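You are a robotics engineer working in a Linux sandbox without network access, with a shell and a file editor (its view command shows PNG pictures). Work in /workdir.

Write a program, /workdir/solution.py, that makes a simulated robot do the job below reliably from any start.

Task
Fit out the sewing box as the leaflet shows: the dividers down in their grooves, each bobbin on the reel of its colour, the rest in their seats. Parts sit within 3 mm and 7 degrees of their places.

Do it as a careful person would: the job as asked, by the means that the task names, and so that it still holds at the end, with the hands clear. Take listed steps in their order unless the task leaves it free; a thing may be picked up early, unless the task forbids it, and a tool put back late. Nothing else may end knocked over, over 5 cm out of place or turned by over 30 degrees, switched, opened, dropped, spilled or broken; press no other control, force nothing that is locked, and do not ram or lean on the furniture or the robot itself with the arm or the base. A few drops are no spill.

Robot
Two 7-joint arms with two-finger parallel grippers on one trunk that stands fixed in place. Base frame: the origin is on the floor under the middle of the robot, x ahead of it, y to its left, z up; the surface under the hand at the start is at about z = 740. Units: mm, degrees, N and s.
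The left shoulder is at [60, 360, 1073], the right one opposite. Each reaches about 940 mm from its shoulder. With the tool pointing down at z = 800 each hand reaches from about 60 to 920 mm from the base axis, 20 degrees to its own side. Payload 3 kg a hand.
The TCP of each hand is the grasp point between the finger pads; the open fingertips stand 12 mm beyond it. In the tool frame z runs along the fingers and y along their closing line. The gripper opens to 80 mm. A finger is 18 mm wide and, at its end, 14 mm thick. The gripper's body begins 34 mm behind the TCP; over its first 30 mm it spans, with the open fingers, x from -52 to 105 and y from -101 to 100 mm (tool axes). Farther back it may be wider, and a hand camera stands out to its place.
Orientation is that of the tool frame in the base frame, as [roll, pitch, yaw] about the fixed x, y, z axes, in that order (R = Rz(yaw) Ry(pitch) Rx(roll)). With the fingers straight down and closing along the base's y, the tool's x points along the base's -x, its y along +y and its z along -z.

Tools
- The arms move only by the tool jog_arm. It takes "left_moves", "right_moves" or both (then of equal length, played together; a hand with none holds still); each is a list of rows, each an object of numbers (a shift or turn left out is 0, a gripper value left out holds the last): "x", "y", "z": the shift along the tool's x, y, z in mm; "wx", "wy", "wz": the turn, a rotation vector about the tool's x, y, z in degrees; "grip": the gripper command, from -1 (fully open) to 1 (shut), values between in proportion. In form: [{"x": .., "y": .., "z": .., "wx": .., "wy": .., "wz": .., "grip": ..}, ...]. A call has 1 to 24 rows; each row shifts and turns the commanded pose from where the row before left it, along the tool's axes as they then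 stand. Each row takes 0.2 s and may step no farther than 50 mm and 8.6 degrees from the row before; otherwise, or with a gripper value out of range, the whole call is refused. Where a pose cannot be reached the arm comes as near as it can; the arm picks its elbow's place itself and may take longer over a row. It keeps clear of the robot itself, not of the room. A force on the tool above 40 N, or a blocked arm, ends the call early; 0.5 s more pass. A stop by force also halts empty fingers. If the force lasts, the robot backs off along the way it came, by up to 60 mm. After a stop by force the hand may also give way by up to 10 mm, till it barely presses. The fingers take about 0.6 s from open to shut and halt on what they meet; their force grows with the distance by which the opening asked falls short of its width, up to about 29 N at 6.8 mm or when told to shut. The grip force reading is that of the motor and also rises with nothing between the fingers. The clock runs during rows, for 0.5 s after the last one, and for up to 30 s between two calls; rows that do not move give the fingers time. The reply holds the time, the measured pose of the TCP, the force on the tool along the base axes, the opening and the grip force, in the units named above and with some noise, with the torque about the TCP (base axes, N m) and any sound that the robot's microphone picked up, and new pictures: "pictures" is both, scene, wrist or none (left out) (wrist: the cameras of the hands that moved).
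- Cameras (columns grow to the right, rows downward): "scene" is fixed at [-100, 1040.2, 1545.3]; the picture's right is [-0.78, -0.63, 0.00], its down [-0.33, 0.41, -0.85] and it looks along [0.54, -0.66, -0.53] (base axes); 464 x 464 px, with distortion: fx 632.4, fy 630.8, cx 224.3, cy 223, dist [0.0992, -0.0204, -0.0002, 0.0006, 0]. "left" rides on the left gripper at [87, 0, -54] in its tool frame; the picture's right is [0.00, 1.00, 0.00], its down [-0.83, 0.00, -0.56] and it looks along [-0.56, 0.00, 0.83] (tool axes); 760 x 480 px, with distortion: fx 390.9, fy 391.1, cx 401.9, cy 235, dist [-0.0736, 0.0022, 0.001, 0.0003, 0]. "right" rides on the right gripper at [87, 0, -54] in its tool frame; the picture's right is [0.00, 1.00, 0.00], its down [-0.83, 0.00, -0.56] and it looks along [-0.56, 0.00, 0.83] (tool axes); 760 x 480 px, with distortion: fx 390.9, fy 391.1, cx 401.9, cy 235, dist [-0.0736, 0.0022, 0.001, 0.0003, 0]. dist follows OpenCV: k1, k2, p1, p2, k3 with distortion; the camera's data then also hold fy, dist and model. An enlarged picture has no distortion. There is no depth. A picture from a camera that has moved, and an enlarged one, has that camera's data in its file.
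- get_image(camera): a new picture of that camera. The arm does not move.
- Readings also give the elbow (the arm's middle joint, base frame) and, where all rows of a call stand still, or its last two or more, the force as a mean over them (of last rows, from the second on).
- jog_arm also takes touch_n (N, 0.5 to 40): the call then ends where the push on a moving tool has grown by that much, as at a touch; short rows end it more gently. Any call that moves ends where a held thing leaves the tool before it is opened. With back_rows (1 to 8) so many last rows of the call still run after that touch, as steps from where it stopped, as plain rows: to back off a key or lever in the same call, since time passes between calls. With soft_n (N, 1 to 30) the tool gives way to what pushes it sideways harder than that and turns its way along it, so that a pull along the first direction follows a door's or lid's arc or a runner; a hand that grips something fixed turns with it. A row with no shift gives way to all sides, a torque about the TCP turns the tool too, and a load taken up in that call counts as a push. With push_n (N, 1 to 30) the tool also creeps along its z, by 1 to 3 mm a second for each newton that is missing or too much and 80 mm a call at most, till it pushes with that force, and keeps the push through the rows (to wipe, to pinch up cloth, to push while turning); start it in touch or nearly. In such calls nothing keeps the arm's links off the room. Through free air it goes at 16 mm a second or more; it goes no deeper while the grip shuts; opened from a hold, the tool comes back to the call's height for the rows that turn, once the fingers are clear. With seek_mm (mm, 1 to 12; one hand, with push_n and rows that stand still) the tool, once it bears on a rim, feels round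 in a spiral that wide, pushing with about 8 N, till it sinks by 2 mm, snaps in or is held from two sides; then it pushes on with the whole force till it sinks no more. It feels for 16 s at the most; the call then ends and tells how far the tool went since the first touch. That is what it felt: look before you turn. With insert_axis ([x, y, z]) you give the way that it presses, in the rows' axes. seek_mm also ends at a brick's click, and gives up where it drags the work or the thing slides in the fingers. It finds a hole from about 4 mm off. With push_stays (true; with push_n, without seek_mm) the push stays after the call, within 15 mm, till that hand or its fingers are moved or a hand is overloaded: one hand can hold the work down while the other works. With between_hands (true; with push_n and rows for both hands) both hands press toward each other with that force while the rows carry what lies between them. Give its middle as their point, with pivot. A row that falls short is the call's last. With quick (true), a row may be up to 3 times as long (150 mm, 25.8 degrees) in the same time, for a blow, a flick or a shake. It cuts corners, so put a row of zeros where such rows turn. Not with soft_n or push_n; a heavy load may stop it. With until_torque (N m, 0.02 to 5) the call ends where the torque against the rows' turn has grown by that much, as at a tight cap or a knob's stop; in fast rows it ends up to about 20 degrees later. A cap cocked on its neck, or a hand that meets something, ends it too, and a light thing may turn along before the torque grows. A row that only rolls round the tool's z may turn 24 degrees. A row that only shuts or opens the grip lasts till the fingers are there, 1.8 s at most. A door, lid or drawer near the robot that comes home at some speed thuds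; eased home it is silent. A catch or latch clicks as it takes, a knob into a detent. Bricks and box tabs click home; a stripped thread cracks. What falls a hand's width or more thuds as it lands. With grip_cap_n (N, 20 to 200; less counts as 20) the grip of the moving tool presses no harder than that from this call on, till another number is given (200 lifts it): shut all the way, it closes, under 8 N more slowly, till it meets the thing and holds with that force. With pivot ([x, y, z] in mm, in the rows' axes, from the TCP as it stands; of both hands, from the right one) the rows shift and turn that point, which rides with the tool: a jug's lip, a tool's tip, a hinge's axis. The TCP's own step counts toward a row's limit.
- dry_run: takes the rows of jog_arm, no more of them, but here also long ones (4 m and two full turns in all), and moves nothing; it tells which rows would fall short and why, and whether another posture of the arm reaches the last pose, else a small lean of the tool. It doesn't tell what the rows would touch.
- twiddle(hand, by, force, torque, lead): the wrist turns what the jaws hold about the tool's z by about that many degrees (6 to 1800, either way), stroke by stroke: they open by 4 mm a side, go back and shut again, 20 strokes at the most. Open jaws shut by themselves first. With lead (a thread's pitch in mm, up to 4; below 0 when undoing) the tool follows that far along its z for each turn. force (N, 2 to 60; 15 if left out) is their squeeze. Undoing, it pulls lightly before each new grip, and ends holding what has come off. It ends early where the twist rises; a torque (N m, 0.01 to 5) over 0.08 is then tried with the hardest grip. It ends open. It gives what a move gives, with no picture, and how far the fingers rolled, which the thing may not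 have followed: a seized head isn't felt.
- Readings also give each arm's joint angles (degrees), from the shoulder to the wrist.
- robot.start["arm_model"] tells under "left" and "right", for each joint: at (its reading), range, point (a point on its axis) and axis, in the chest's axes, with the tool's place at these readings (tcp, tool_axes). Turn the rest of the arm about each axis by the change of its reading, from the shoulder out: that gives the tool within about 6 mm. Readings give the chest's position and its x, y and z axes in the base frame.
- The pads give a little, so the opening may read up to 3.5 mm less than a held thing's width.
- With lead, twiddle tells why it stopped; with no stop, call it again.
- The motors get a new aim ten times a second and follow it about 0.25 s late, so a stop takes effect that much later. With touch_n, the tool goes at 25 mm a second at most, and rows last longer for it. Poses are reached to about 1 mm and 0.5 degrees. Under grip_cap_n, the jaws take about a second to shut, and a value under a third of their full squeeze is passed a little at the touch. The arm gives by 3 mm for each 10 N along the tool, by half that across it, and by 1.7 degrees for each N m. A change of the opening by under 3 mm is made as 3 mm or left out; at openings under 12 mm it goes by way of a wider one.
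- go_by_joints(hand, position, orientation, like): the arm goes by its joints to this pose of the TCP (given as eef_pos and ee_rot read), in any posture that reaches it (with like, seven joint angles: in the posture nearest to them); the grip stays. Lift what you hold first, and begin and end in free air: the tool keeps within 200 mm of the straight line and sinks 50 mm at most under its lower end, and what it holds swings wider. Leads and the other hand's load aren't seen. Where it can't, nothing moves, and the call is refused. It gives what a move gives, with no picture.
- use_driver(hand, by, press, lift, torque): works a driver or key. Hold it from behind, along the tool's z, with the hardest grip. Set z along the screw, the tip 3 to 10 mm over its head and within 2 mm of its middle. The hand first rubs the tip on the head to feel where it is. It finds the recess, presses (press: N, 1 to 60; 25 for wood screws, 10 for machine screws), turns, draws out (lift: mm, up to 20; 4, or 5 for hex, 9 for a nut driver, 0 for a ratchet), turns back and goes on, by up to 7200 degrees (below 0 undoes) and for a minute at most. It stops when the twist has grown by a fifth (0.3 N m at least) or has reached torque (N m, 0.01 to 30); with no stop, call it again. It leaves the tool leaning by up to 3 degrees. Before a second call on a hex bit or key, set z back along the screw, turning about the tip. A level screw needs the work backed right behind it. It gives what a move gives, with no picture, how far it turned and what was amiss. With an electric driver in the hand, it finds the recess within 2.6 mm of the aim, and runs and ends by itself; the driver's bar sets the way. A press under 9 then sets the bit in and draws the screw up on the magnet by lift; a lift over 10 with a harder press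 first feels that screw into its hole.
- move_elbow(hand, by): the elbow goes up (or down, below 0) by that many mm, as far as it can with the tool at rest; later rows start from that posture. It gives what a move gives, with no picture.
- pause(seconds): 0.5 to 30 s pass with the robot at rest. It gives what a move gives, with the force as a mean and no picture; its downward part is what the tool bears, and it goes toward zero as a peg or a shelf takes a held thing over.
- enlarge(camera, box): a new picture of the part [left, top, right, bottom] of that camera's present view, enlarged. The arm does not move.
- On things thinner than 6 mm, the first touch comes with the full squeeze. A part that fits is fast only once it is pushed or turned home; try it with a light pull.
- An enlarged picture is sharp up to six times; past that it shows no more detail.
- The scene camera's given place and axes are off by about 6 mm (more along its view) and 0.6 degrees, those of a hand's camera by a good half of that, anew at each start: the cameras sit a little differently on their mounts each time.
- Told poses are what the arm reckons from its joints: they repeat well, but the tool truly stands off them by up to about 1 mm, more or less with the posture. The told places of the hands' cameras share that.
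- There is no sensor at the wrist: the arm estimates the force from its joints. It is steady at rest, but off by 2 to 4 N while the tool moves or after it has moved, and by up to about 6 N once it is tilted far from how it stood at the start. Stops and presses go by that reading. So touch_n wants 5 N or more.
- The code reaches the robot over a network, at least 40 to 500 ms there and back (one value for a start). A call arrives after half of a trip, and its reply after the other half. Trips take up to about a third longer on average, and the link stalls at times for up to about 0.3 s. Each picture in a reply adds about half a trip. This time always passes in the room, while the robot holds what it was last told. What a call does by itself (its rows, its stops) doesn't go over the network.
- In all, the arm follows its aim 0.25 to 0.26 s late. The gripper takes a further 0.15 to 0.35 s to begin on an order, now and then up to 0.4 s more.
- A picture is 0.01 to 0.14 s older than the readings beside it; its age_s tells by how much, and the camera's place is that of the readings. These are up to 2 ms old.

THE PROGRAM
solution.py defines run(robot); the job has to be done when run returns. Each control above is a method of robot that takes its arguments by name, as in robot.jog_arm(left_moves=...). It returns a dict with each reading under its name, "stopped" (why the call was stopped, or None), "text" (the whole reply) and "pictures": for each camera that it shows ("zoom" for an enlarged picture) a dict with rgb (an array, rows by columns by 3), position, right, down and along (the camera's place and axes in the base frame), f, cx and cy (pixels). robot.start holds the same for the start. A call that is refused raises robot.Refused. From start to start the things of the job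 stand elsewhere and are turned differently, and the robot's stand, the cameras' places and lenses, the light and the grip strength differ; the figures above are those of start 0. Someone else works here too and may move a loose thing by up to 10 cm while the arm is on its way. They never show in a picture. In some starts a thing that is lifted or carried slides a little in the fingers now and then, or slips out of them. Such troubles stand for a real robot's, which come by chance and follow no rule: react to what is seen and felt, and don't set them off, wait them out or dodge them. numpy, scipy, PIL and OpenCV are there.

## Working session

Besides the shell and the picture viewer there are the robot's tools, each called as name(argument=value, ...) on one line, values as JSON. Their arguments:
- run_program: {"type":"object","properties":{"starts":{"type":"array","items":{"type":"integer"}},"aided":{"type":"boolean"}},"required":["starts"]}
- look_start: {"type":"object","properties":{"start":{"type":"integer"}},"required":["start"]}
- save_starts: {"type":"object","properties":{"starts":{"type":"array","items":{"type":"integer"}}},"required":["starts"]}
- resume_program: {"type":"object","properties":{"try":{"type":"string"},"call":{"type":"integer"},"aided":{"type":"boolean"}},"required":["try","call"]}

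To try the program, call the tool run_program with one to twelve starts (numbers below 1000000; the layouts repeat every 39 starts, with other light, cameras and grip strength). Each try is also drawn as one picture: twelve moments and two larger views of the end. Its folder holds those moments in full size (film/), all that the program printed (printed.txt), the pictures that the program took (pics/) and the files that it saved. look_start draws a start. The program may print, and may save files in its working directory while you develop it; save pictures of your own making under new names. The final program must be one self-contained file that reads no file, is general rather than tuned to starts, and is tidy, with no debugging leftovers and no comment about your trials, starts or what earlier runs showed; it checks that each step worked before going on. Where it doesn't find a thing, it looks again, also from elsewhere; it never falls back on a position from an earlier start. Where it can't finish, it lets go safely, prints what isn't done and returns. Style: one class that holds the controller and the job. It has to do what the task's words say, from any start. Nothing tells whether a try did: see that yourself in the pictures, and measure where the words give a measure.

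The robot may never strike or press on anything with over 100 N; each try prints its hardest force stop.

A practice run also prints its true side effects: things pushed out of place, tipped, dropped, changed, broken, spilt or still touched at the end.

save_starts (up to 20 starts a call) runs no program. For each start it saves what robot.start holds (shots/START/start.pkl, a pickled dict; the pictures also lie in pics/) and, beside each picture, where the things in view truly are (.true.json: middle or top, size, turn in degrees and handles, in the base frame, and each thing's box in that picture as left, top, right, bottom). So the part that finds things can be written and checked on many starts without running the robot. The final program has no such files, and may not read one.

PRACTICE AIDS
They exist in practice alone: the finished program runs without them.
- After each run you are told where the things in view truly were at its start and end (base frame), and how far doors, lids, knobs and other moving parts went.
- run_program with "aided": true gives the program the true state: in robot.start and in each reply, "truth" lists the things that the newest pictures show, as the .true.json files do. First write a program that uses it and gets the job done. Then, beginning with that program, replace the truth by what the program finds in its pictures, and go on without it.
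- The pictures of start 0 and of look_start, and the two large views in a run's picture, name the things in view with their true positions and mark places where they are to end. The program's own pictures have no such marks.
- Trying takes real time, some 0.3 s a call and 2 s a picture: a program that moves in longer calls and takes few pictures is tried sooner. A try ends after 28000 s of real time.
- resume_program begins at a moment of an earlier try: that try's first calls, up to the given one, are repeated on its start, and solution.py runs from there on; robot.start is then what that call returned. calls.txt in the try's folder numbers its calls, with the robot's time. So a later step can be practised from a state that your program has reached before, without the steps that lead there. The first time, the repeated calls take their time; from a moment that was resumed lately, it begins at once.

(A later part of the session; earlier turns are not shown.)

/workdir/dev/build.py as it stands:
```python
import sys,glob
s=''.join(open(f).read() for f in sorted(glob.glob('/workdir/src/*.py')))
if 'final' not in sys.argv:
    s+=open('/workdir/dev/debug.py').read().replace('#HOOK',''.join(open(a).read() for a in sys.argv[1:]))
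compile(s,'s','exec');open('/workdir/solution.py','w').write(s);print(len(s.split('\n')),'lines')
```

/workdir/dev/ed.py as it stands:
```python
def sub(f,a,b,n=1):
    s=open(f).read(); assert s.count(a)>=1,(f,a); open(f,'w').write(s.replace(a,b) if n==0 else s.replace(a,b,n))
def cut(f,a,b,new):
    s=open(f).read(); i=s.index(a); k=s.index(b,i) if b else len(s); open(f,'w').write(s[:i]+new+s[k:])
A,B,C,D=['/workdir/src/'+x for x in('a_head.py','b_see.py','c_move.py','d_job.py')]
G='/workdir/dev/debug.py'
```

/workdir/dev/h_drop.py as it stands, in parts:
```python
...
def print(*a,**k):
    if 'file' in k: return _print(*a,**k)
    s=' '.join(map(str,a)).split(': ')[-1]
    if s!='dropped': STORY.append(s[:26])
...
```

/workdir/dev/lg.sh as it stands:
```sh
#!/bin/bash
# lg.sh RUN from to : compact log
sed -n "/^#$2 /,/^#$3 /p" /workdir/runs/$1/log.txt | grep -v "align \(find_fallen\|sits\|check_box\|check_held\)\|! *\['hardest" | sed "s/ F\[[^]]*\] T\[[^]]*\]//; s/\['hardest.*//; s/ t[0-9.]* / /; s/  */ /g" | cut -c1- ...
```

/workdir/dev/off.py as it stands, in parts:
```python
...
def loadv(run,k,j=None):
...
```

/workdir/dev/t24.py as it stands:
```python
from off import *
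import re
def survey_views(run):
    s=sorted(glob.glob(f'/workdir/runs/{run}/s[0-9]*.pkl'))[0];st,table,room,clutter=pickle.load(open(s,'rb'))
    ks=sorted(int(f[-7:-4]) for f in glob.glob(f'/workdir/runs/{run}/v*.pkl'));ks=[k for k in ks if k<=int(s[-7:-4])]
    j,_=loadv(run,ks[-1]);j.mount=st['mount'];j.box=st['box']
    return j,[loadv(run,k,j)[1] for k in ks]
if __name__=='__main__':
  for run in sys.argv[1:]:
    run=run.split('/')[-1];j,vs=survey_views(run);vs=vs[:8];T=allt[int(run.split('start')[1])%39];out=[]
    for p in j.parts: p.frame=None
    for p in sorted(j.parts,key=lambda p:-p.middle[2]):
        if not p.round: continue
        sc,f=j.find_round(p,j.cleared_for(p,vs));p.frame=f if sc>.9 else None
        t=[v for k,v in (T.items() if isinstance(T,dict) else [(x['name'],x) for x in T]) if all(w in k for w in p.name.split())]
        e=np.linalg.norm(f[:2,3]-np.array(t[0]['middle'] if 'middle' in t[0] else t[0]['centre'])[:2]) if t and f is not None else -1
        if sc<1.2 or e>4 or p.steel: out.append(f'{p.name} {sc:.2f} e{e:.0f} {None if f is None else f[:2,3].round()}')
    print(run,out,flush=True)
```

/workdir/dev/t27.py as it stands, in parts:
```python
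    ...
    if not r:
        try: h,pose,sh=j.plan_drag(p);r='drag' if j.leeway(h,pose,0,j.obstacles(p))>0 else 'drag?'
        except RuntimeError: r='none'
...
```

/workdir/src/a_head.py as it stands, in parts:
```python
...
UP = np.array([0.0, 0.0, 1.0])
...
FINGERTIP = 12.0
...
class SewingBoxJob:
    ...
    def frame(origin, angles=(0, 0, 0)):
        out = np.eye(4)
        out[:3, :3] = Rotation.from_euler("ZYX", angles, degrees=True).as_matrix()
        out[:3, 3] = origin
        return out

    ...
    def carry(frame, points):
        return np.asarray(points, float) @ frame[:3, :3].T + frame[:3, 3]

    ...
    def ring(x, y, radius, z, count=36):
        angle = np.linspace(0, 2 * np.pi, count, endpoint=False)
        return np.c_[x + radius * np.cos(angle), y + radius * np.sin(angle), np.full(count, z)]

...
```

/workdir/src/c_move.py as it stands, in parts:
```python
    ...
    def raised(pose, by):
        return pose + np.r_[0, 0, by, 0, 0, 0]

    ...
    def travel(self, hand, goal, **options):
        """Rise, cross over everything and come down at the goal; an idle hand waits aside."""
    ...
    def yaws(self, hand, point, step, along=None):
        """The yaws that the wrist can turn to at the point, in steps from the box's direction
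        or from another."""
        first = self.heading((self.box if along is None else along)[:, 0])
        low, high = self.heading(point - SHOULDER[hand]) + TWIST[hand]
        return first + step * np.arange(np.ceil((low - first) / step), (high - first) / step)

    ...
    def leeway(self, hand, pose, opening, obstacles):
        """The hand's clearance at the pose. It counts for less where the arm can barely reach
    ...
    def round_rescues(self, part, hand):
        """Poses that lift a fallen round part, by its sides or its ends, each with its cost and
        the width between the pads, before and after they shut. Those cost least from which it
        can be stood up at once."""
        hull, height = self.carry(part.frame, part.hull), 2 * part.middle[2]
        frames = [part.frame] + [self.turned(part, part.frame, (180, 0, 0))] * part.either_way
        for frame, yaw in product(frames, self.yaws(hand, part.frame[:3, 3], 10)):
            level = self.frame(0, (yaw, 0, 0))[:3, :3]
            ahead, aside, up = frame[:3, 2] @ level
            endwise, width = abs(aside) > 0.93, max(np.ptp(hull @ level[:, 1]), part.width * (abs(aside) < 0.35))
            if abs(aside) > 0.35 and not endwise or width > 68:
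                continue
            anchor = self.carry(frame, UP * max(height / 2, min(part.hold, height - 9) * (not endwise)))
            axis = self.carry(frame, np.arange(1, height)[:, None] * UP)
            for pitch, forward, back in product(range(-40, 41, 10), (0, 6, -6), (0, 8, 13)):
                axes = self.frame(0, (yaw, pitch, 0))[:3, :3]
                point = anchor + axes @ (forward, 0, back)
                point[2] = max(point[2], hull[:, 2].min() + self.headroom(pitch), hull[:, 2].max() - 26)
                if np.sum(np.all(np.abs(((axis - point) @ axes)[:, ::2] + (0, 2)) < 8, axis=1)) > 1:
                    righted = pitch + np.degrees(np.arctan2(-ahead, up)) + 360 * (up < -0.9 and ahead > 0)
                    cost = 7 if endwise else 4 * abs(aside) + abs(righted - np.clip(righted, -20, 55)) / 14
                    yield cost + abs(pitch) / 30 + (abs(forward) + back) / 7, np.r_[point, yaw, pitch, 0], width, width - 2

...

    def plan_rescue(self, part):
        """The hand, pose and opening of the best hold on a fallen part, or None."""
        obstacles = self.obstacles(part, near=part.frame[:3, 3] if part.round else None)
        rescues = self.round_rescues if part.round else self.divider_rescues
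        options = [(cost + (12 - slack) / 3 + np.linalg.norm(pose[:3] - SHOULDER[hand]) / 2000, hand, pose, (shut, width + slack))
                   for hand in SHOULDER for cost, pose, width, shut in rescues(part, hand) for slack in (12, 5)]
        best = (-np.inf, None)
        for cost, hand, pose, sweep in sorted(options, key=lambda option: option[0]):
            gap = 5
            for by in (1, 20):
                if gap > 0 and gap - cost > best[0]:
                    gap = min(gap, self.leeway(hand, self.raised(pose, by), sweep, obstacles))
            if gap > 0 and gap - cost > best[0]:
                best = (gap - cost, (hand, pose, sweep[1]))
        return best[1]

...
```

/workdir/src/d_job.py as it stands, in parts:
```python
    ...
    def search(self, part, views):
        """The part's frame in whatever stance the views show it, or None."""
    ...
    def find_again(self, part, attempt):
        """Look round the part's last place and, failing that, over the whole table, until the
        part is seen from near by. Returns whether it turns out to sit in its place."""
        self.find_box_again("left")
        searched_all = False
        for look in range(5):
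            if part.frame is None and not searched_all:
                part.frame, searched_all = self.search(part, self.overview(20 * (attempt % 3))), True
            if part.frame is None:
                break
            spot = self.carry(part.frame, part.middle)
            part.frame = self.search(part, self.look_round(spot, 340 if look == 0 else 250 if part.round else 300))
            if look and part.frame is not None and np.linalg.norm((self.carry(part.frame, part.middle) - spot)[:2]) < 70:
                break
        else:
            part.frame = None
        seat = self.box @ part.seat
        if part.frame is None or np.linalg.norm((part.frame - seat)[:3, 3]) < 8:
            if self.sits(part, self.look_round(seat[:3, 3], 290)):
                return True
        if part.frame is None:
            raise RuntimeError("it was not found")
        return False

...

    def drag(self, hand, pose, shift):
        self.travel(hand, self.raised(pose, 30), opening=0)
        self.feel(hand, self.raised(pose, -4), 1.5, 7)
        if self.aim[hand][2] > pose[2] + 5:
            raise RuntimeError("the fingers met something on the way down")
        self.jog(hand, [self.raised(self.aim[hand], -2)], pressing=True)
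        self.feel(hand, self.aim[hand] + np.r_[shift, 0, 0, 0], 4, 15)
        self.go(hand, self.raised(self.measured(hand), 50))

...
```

View /workdir/pics/a.png

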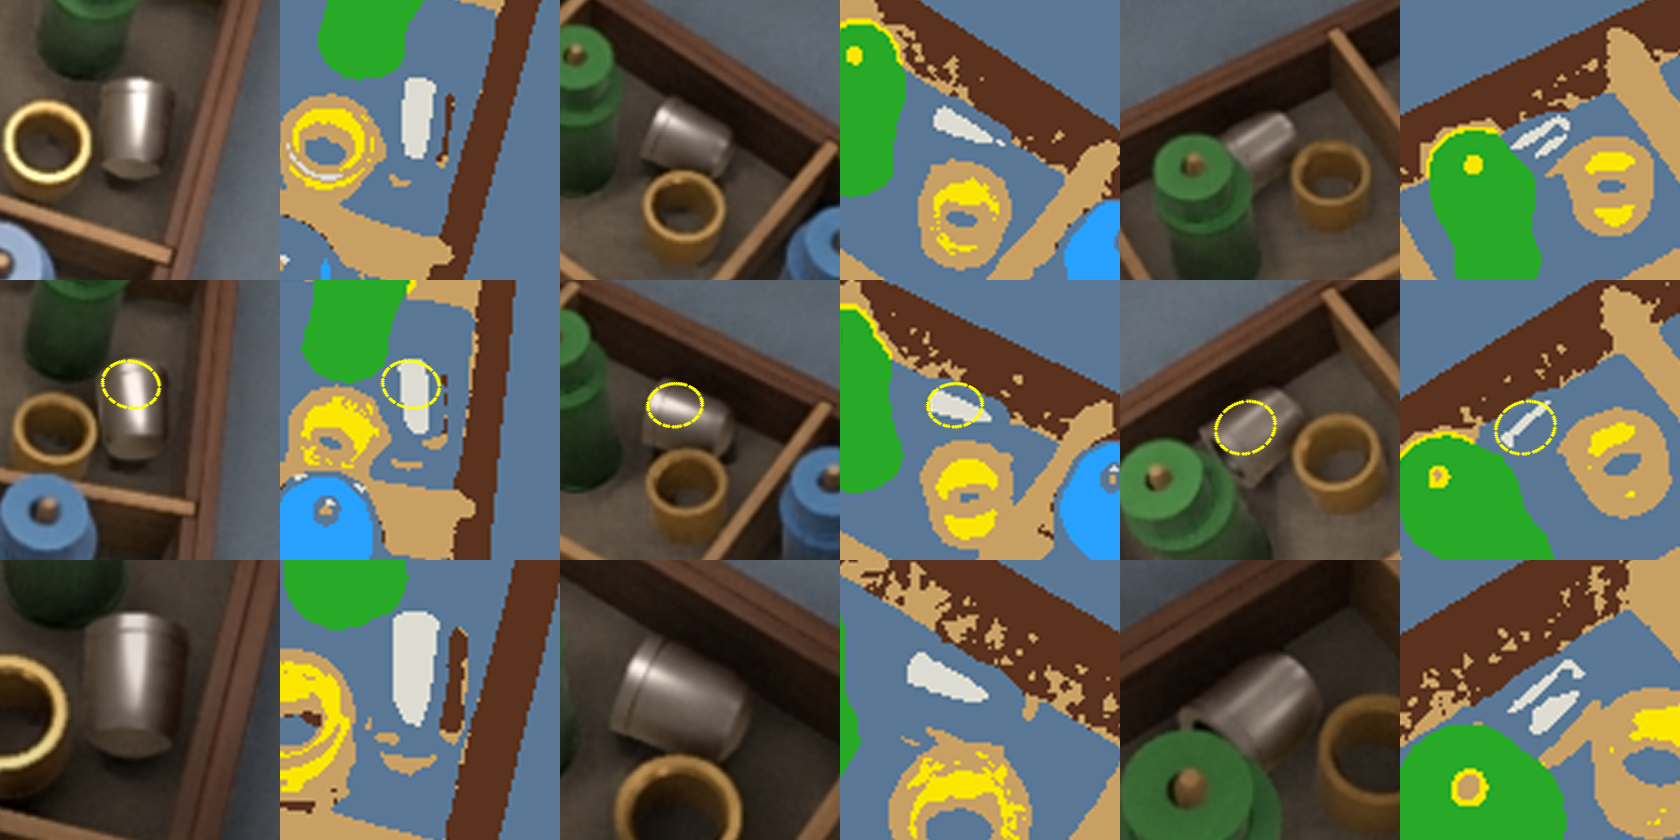

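```bash
cd /workdir && for r in 013_start2 019_start11 024_start2 028_start13 029_start5 035_start33 031_start21; do echo "== $r"; grep -n -i -B3 "held thing\|has left\|slipped" runs/$r/log.txt | grep "#\|held" | sed "s/ F\[[^]]*\] T\[[^]]*\]//; s/ r\[[^]]*\]//" | cut -c1-130 | head -5; done
```

```text
== 013_start2
28-#21 t92.0 l n10 {'touch_n': 8} p[613.7, 449.2, 771.7] w18.2  
29-#22 t93.5 l n1  p[613.7, 449.2, 771.8] w3.2  
30-#23 t95.2 l n3  p[613.8, 448.8, 816.7] w3.2  
31:#24 t98.9 l n18  p[633.2, 134.9, 849.5] w0.0 row 15 (left hand): the held thing left the tool; the commanded pose is now the me
32:      ! row 15 (left hand): the held thing left the tool; the commanded pose is now the measured one []
== 019_start11
76-#49 t181.4 l n11 {'touch_n': 8} p[545.5, 457.1, 770.1] w18.7  
77-#50 t183.0 l n1  p[545.5, 457.0, 770.2] w3.3  
78-#51 t184.5 l n2  p[544.5, 456.4, 815.6] w3.3  
79:#52 t186.2 l n17  p[550.7, 446.2, 853.8] w0.0 row 3 (left hand): the held thing left the tool; the commanded pose is now the me
80:      ! row 3 (left hand): the held thing left the tool; the commanded pose is now the measured one []
== 024_start2
300-#163 t507.1 r n14 {'touch_n': 8} p[783.4, -259.7, 754.8] w34.5  
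301-#164 t508.6 r n1  p[783.3, -259.7, 754.7] w19.5  
302-#165 t510.0 r n2  p[783.2, -260.1, 799.5] w19.5  
303:#166 t511.8 r n19  p[776.3, -234.2, 837.5] w0.0 row 3 (right hand): the held thing left the tool; the commanded pose is now th
304:      ! row 3 (right hand): the held thing left the tool; the commanded pose is now the measured one []
== 028_start13
355-#193 t515.8 r n14 {'touch_n': 8} p[832.6, -247.7, 794.3] w31.9  
356-#194 t517.0 r n1  p[832.6, -247.7, 794.3] w16.8  
357-#195 t518.2 r n2  p[832.2, -247.6, 839.0] w16.8  
358:#196 t521.4 r n20  p[649.8, 54.8, 877.1] w0.0 row 13 (right hand): the held thing left the tool; the commanded pose is now the
359:      ! row 13 (right hand): the held thing left the tool; the comma ['heard: thud']
== 029_start5
287-#154 t454.4 l n14 {'touch_n': 8} p[645.7, -8.7, 755.6] w34.6  
288-#155 t455.8 l n1  p[645.7, -8.7, 755.6] w19.3  
289-#156 t457.0 l n2  p[644.9, -8.8, 800.0] w19.3  
290:#157 t459.2 l n14  p[583.7, 130.8, 838.9] w0.0 row 7 (left hand): the held thing left the tool; the commanded pose is now the 
291:      ! row 7 (left hand): the held thing left the tool; the command 
== 035_start33
384-#202 t565.8 r n14 {'touch_n': 8} p[484.3, -119.9, 755.1] w34.6  
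385-#203 t567.0 r n1  p[484.2, -120.0, 755.1] w19.5  
386-#204 t567.9 r n2  p[484.7, -119.5, 800.3] w19.5  
387:#205 t569.7 r n12  p[442.1, -0.6, 838.3] w0.0 row 6 (right hand): the held thing left the tool; the commanded pose is now the 
388:      ! row 6 (right hand): the held thing left the tool; the comman 
== 031_start21
4347-#1643 t6425.0 l n2  p[459.3, 238.4, 819.1] w67.8  
4348-#1644 t6428.5 l n14 {'touch_n': 8} p[459.3, 238.2, 775.2] w67.8  
4349-#1645 t6430.3 l n1  p[459.4, 238.3, 775.3] w52.2  
4350:#1646 t6431.7 l n2  p[459.2, 238.4, 818.9] w30.3 row 2 (left hand): the held thing left the tool; the commanded pose is now t
4351:      ! row 2 (left hand): the held thing left the tool; the command 
```

```bash
cd /workdir && PYTHONPATH=dev python3 - <<'E'
from ed import *
sub(C,"(0, 6, -6), (0, 8, 13)):","(0, 6, -6), (0, 8, 13, 18)):")
sub(C,"                if np.sum(np.all(np.abs(((axis - point) @ axes)[:, ::2] + (0, 2)) < 8, axis=1)) > 1:","                if np.sum(np.all(np.abs(((axis - point) @ axes)[:, ::2] + (0, 2)) < pads, axis=1)) > 1:")
sub(C,"            axis = self.carry(frame, np.arange(1, height)[:, None] * UP)\n","            axis = self.carry(frame, np.arange(1, height)[:, None] * UP)\n            pads = (8, 3 + part.width / 2 if endwise else 8)\n")
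E
grep -n "def plan_drag" -A32 src/c_move.py | tail -18; dev/lg.sh 035_start31 176 200 | grep -v "align\|n[12][0-9] p" | head -20; dev/lg.sh 035_start29 218 245 | grep -v "align\|n[12][0-9] p" | head -30
```

```text
348-                under = np.all(np.abs((points - spot) @ self.frame(0, (yaw, 0, 0))[:3, :2]) < (8, 13), axis=1)
349-                if under.sum() > 3:
350-                    spot[2] = points[under, 2].max() + FINGERTIP
351-                    poses = [np.r_[spot + share * shift, yaw, 0, 0] for share in (0, 0.5, 1)]
352-                    gap = min(self.leeway(hand, pose, 0, obstacles) for pose in poses)
353-                    options.append((min(gap, 3) - np.linalg.norm(offset) / 5 - abs(yaw) / 400, hand, poses[0], shift))
354-        merit, *plan = max(options, key=lambda option: option[0])
355-        if merit < -4:
356-            raise RuntimeError("no hand can get at it")
357-        return plan
358-
359-    def resting_leans(self):
360-        """The hand's pitch and roll in which to let go of the held part on the table, each with
361-        its cost: a round part upright, a divider flat or else so that it falls flat."""
362-        part, grasp = self.held.part, self.held.grasp
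363-        if not part.round:
364-            return [(0, (np.degrees(np.arctan(grasp[2, 0] / grasp[0, 0])), 0 if self.held.width > 12 else 22))]
365-        axis = DOWN @ grasp[:3, 2]
 found yellow bobbin [677. 192. 762.] tilt 90 true [678.0, 193.0, 762.0] 90
 drag
#186 l n23 {'touch_n': 7} p[680.2, 192.1, 790.9] r[180.0, -0.1, -141.9] w0.0 row 19 (left hand): touch 
#187 l n1 p[680.3, 192.1, 790.9] r[180.0, -0.1, -141.9] w12.2 
#188 l n4 p[680.0, 192.4, 860.2] r[180.0, -0.1, -141.9] w12.2 
 found yellow bobbin [677. 192. 762.] tilt 90 true [678.0, 193.0, 762.0] 90
 drag
#199 l n23 {'touch_n': 7} p[680.7, 191.7, 790.7] r[179.9, 0.1, -141.9] w0.0 row 19 (left hand): touch 
#200 l n1 p[680.6, 191.6, 790.7] r[179.9, 0.1, -141.9] w12.2 
 found purple reel [626. 29. 765.] tilt 90 true [626.0, 29.0, 765.0] 90
 drag
#227 l n23 {'touch_n': 7} p[628.9, 29.3, 790.9] r[-179.8, 0.1, 179.8] w0.0 row 22 (left hand): touch 
#228 l n1 p[628.9, 29.2, 790.9] r[-179.8, 0.1, 179.8] w0.0 
#229 l n4 {'touch_n': 15} p[639.8, 26.6, 790.8] r[-179.9, 0.0, 179.8] w0.3 row 4 (left hand): the force on the tool passed its lim
 ! row 4 (left hand): the force on the tool passed its limit at 
#230 l n3 p[639.9, 26.3, 840.5] r[-179.9, 0.0, 179.8] w0.0 
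 found purple reel [633. 27. 765.] tilt 90 true [633.0, 27.0, 765.0] 90
 drag
#241 l n23 {'touch_n': 7} p[635.6, 27.1, 790.5] r[179.9, 0.2, -179.9] w0.0 row 23 (left hand): touch 
#242 l n1 p[635.6, 27.0, 790.5] r[180.0, 0.2, -179.9] w0.0 
#243 l n4 {'touch_n': 15} p[637.4, 26.6, 790.9] r[179.9, 0.1, -180.0] w0.0 row 2 (left hand): the force on the tool passed its lim
 ! row 2 (left hand): the force on the tool passed its limit at 
#244 l n3 p[636.9, 25.9, 841.1] r[179.9, 0.1, -180.0] w0.0 
```

```bash
cd /workdir && PYTHONPATH=dev python3 - <<'E'
from ed import *
cut(C,"    def plan_rescue(self, part):","    def resting_leans",'''    def best_option(self, part, options, shifts):
        """Of options (cost, hand, pose, opening), the one that has most room for its cost, at
        the pose shifted in each of these ways. Returns hand, pose and opening, or None."""
        obstacles = self.obstacles(part, near=part.frame[:3, 3] if part.round else None)
        best = (-np.inf, None)
        for cost, hand, pose, opening in sorted(options, key=lambda option: option[0]):
            gap = 5
            for shift in shifts:
                if gap > 0 and gap - cost > best[0]:
                    gap = min(gap, self.leeway(hand, pose + np.r_[shift, 0, 0, 0], opening, obstacles))
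            if gap > 0 and gap - cost > best[0]:
                best = (gap - cost, (hand, pose, np.max(opening)))
        return best[1]

    def plan_rescue(self, part):
        """The hand, pose and opening of the best hold on a fallen part, or None."""
        rescues = self.round_rescues if part.round else self.divider_rescues
        options = [(cost + (12 - slack) / 3 + np.linalg.norm(pose[:3] - SHOULDER[hand]) / 2000, hand, pose, (shut, width + slack))
                   for hand in SHOULDER for cost, pose, width, shut in rescues(part, hand) for slack in (12, 5)]
        return self.best_option(part, options, (UP, 20 * UP))

    def presses(self, part, hand):
        """Options that set the shut fingertips, or one of the open hand, on top of the part."""
        points = self.carry(part.frame, part.hull - part.middle) - part.frame[:3, 3]
        middle = self.carry(part.frame, part.middle)
        offsets = np.vstack([self.ring(0, 0, radius, 0, 8) for radius in (2, 7, 13)])
        for yaw, pitch in product(self.yaws(hand, middle, 15), (0, 20, -20)):
            axes = self.frame(0, (yaw, pitch, 0))[:3, :3]
            for offset, side in product(offsets, (0, 1, -1)):
                local = (points - offset) @ axes
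                under = local[np.all(np.abs(local[:, :2]) < (7, 5 if side else 12), axis=1), 2]
                if len(under) > 3:
                    tip = middle + offset + axes @ (0, 47 * side, under.max() + FINGERTIP)
                    cost = np.linalg.norm(offset) / 4 + abs(pitch) / 20 + abs(side) + abs(yaw) / 400
                    yield cost, hand, np.r_[tip, yaw, pitch, 0], 80 * abs(side)

    def plan_drag(self, part):
        """The hand, pose, opening and shift with which fingertips slide a part into the open."""
        obstacles = self.obstacles(part)
        points = self.carry(part.frame, part.hull)
        nearest = KDTree(obstacles[obstacles[:, 2] > points[:, 2].min() + 3, :2])

        def room(shift):
            gaps = [nearest.query((points + share * shift)[:, :2])[0] for share in np.linspace(0.1, 1, 10)]
            return np.mean(np.minimum(np.min(gaps, axis=1), 30)) - 50 * np.mean(np.less(gaps, 3))

        options = [option for hand in SHOULDER for option in self.presses(part, hand)]
        shifts = np.vstack([self.ring(0, 0, distance, 0, 24) for distance in (12, 25, 45)])
        for shift in sorted(shifts, key=room)[:-9:-1]:
            if plan := self.best_option(part, options, (shift - UP, shift / 2 - UP, -UP)):
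                return *plan, shift
        raise RuntimeError("no hand can get at it")

''')
sub(D,"    def drag(self, hand, pose, shift):\n        self.travel(hand, self.raised(pose, 30), opening=0)","    def drag(self, hand, pose, opening, shift):\n        \"\"\"Press lightly on a part at the pose and slide it by the shift.\"\"\"\n        self.travel(hand, self.raised(pose, 30), opening=opening)")
sub('dev/t27.py',"try: h,pose,sh=j.plan_drag(p);r='drag' if j.leeway(h,pose,0,j.obstacles(p))>0 else 'drag?'","try: h,pose,o,sh=j.plan_drag(p);r='drag';print('   ',pose[4],o,j.box[:3,:3].T@sh)")
E
cd dev; cat > t39.py <<'E'
from off import *
for run,k,name in(('035_start31',182,'yellow bobbin'),('035_start29',223,'purple reel')):
    while not glob.glob(f'/workdir/runs/{run}/v{k:03d}.pkl'): k-=1
    j,v=loadv(run,k);vs=[loadv(run,q,j)[1] for q in(k-2,k-1)]+[v];p=j.P[name];p.frame=j.search(p,vs)
    print(j.carry(np.linalg.inv(j.box),j.carry(p.frame,p.middle)),j.box[:3,:3].T@p.frame[:3,2]);t=time.time()
    print(j.plan_rescue(p),time.time()-t)
    try: h,pose,o,sh=j.plan_drag(p);print(h,pose,o,j.box[:3,:3].T@sh,time.time()-t)
    except RuntimeError as e: print(e,time.time()-t)
E
python3 t39.py; timeout 500 python3 t27.py 5 40 2>&1 | tail -40 | grep -v "'out'"
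```

```text
[57.31 67.17 32.16] [ 0.27 -0.96  0.  ]
None 5.7689361572265625
left [650.54 157.53 794.46 -36.87   0.     0.  ] 80 [44.55 -6.36  0.  ] 9.91394591331482
[111.36 -48.63  25.42] [-0.13 -0.99  0.  ]
None 11.04789686203003
left [627.31  30.6  789.92   0.04   0.     0.  ] 0 [ 0.01 12.    0.  ] 11.60328483581543
    20.0 80 [24.81  3.06  0.  ]
purple bobbin [-21.  14.] 159 0 drag 20.0
    0.0 0 [-4.51 11.12  0.  ]
needle tube [ 65. -42.] 278 90 drag 5.8
    0.0 0 [ 1.17 11.94  0.  ]
purple reel [111. -45.] 81 90 drag 8.2
    0.0 80 [11.94  1.16  0.  ]
needle tube [ 65. -41.] 102 90 drag 11.0
('bobbin', 'in', 'drag') 1
('bobbin', 'in', 'rescue') 4
('bobbin', 'in', 'stand') 1
('measure', 'in', 'rescue') 3
('reel', 'in', 'drag') 1
('reel', 'in', 'rescue') 5
('reel', 'in', 'stand') 3
('thimble', 'in', 'rescue') 1
('tube', 'in', 'drag') 2
135.5794358253479
```

```bash
cd /workdir && PYTHONPATH=dev python3 - <<'E'
from ed import *
sub(D,"            spot = self.carry(part.frame, part.middle)\n            part.frame = self.search(","            spot, part.frame = self.carry(part.frame, part.middle), None\n            part.frame = self.search(")
E
python3 dev/build.py; python3 -c "print([39*(3+i)+s for i,s in enumerate((5,12,21,22,23,24,25,26,27,28,36,37))])"
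```

```text
1652 lines
[122, 168, 216, 256, 296, 336, 376, 416, 456, 496, 543, 583]
```

run_program(starts=[30], aided=true)

```text
start 30: the program ran to its end; ended at 679 s after 247 calls; force stops 0; side effects: none; picture: runs/036_start30/film.png
truly, at the start (base frame, mm): sewing box middle [570.0, 52.0, 774.0], turned -171.0 degrees; long divider middle [591.0, 324.0, 759.0], turned -10.0 degrees; short divider middle [585.0, 288.0, 759.0], turned -10.0 degrees; short divider middle [579.0, 253.0, 759.0], turned -10.0 degrees; red cotton reel middle [814.0, -2.0, 760.0], turned 34.0 degrees; red bobbin middle [832.0, -152.0, 746.0], turned 101.0 degrees; yellow cotton reel middle [523.0, -220.0, 760.0], turned -78.0 degrees; yellow bobbin middle [734.0, 219.0, 746.0], turned 46.0 degrees; green cotton reel middle [758.0, -91.0, 760.0], turned -155.0 degrees; green bobbin middle [670.0, -97.0, 746.0], turned 71.0 degrees; blue cotton reel middle [812.0, 169.0, 760.0], turned 51.0 degrees; blue bobbin middle [818.0, -353.0, 746.0], turned 25.0 degrees; purple cotton reel middle [584.0, -377.0, 760.0], turned -92.0 degrees; purple bobbin middle [778.0, -167.0, 746.0], turned -62.0 degrees; needle tube middle [519.0, -88.0, 772.0], turned -9.0 degrees; round tape measure middle [872.0, -263.0, 750.0], turned -5.0 degrees
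truly, at the end (base frame, mm): sewing box middle [569.0, 52.0, 774.0], turned -171.0 degrees; long divider middle [569.0, 52.0, 765.0], turned 9.0 degrees; short divider middle [614.0, 59.0, 765.0], turned -81.0 degrees; short divider middle [525.0, 45.0, 765.0], turned -81.0 degrees; red cotton reel middle [684.0, 30.0, 772.0], turned -171.0 degrees; red bobbin middle [683.0, 29.0, 798.0], turned -29.0 degrees; yellow cotton reel middle [643.0, 23.0, 772.0], turned -74.0 degrees; yellow bobbin middle [643.0, 22.0, 798.0], turned 31.0 degrees; green cotton reel middle [596.0, 16.0, 772.0], turned -150.0 degrees; green bobbin middle [595.0, 16.0, 798.0], turned 87.0 degrees; blue cotton reel middle [509.0, 2.0, 772.0], turned 56.0 degrees; blue bobbin middle [509.0, 2.0, 798.0], turned 65.0 degrees; purple cotton reel middle [468.0, -4.0, 772.0], turned -63.0 degrees; purple bobbin middle [469.0, -4.0, 798.0], turned -41.0 degrees; needle tube middle [555.0, 9.0, 784.0], turned 1.0 degrees; round tape measure middle [651.0, 104.0, 762.0], turned -135.0 degrees
#18 survey [ 568.96   51.69  739.44   -0.     -0.   -171.01] []
yellow bobbin: the fingers did not get hold of it
The box is fitted out.
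#247 end 679.1 cpu 39
```

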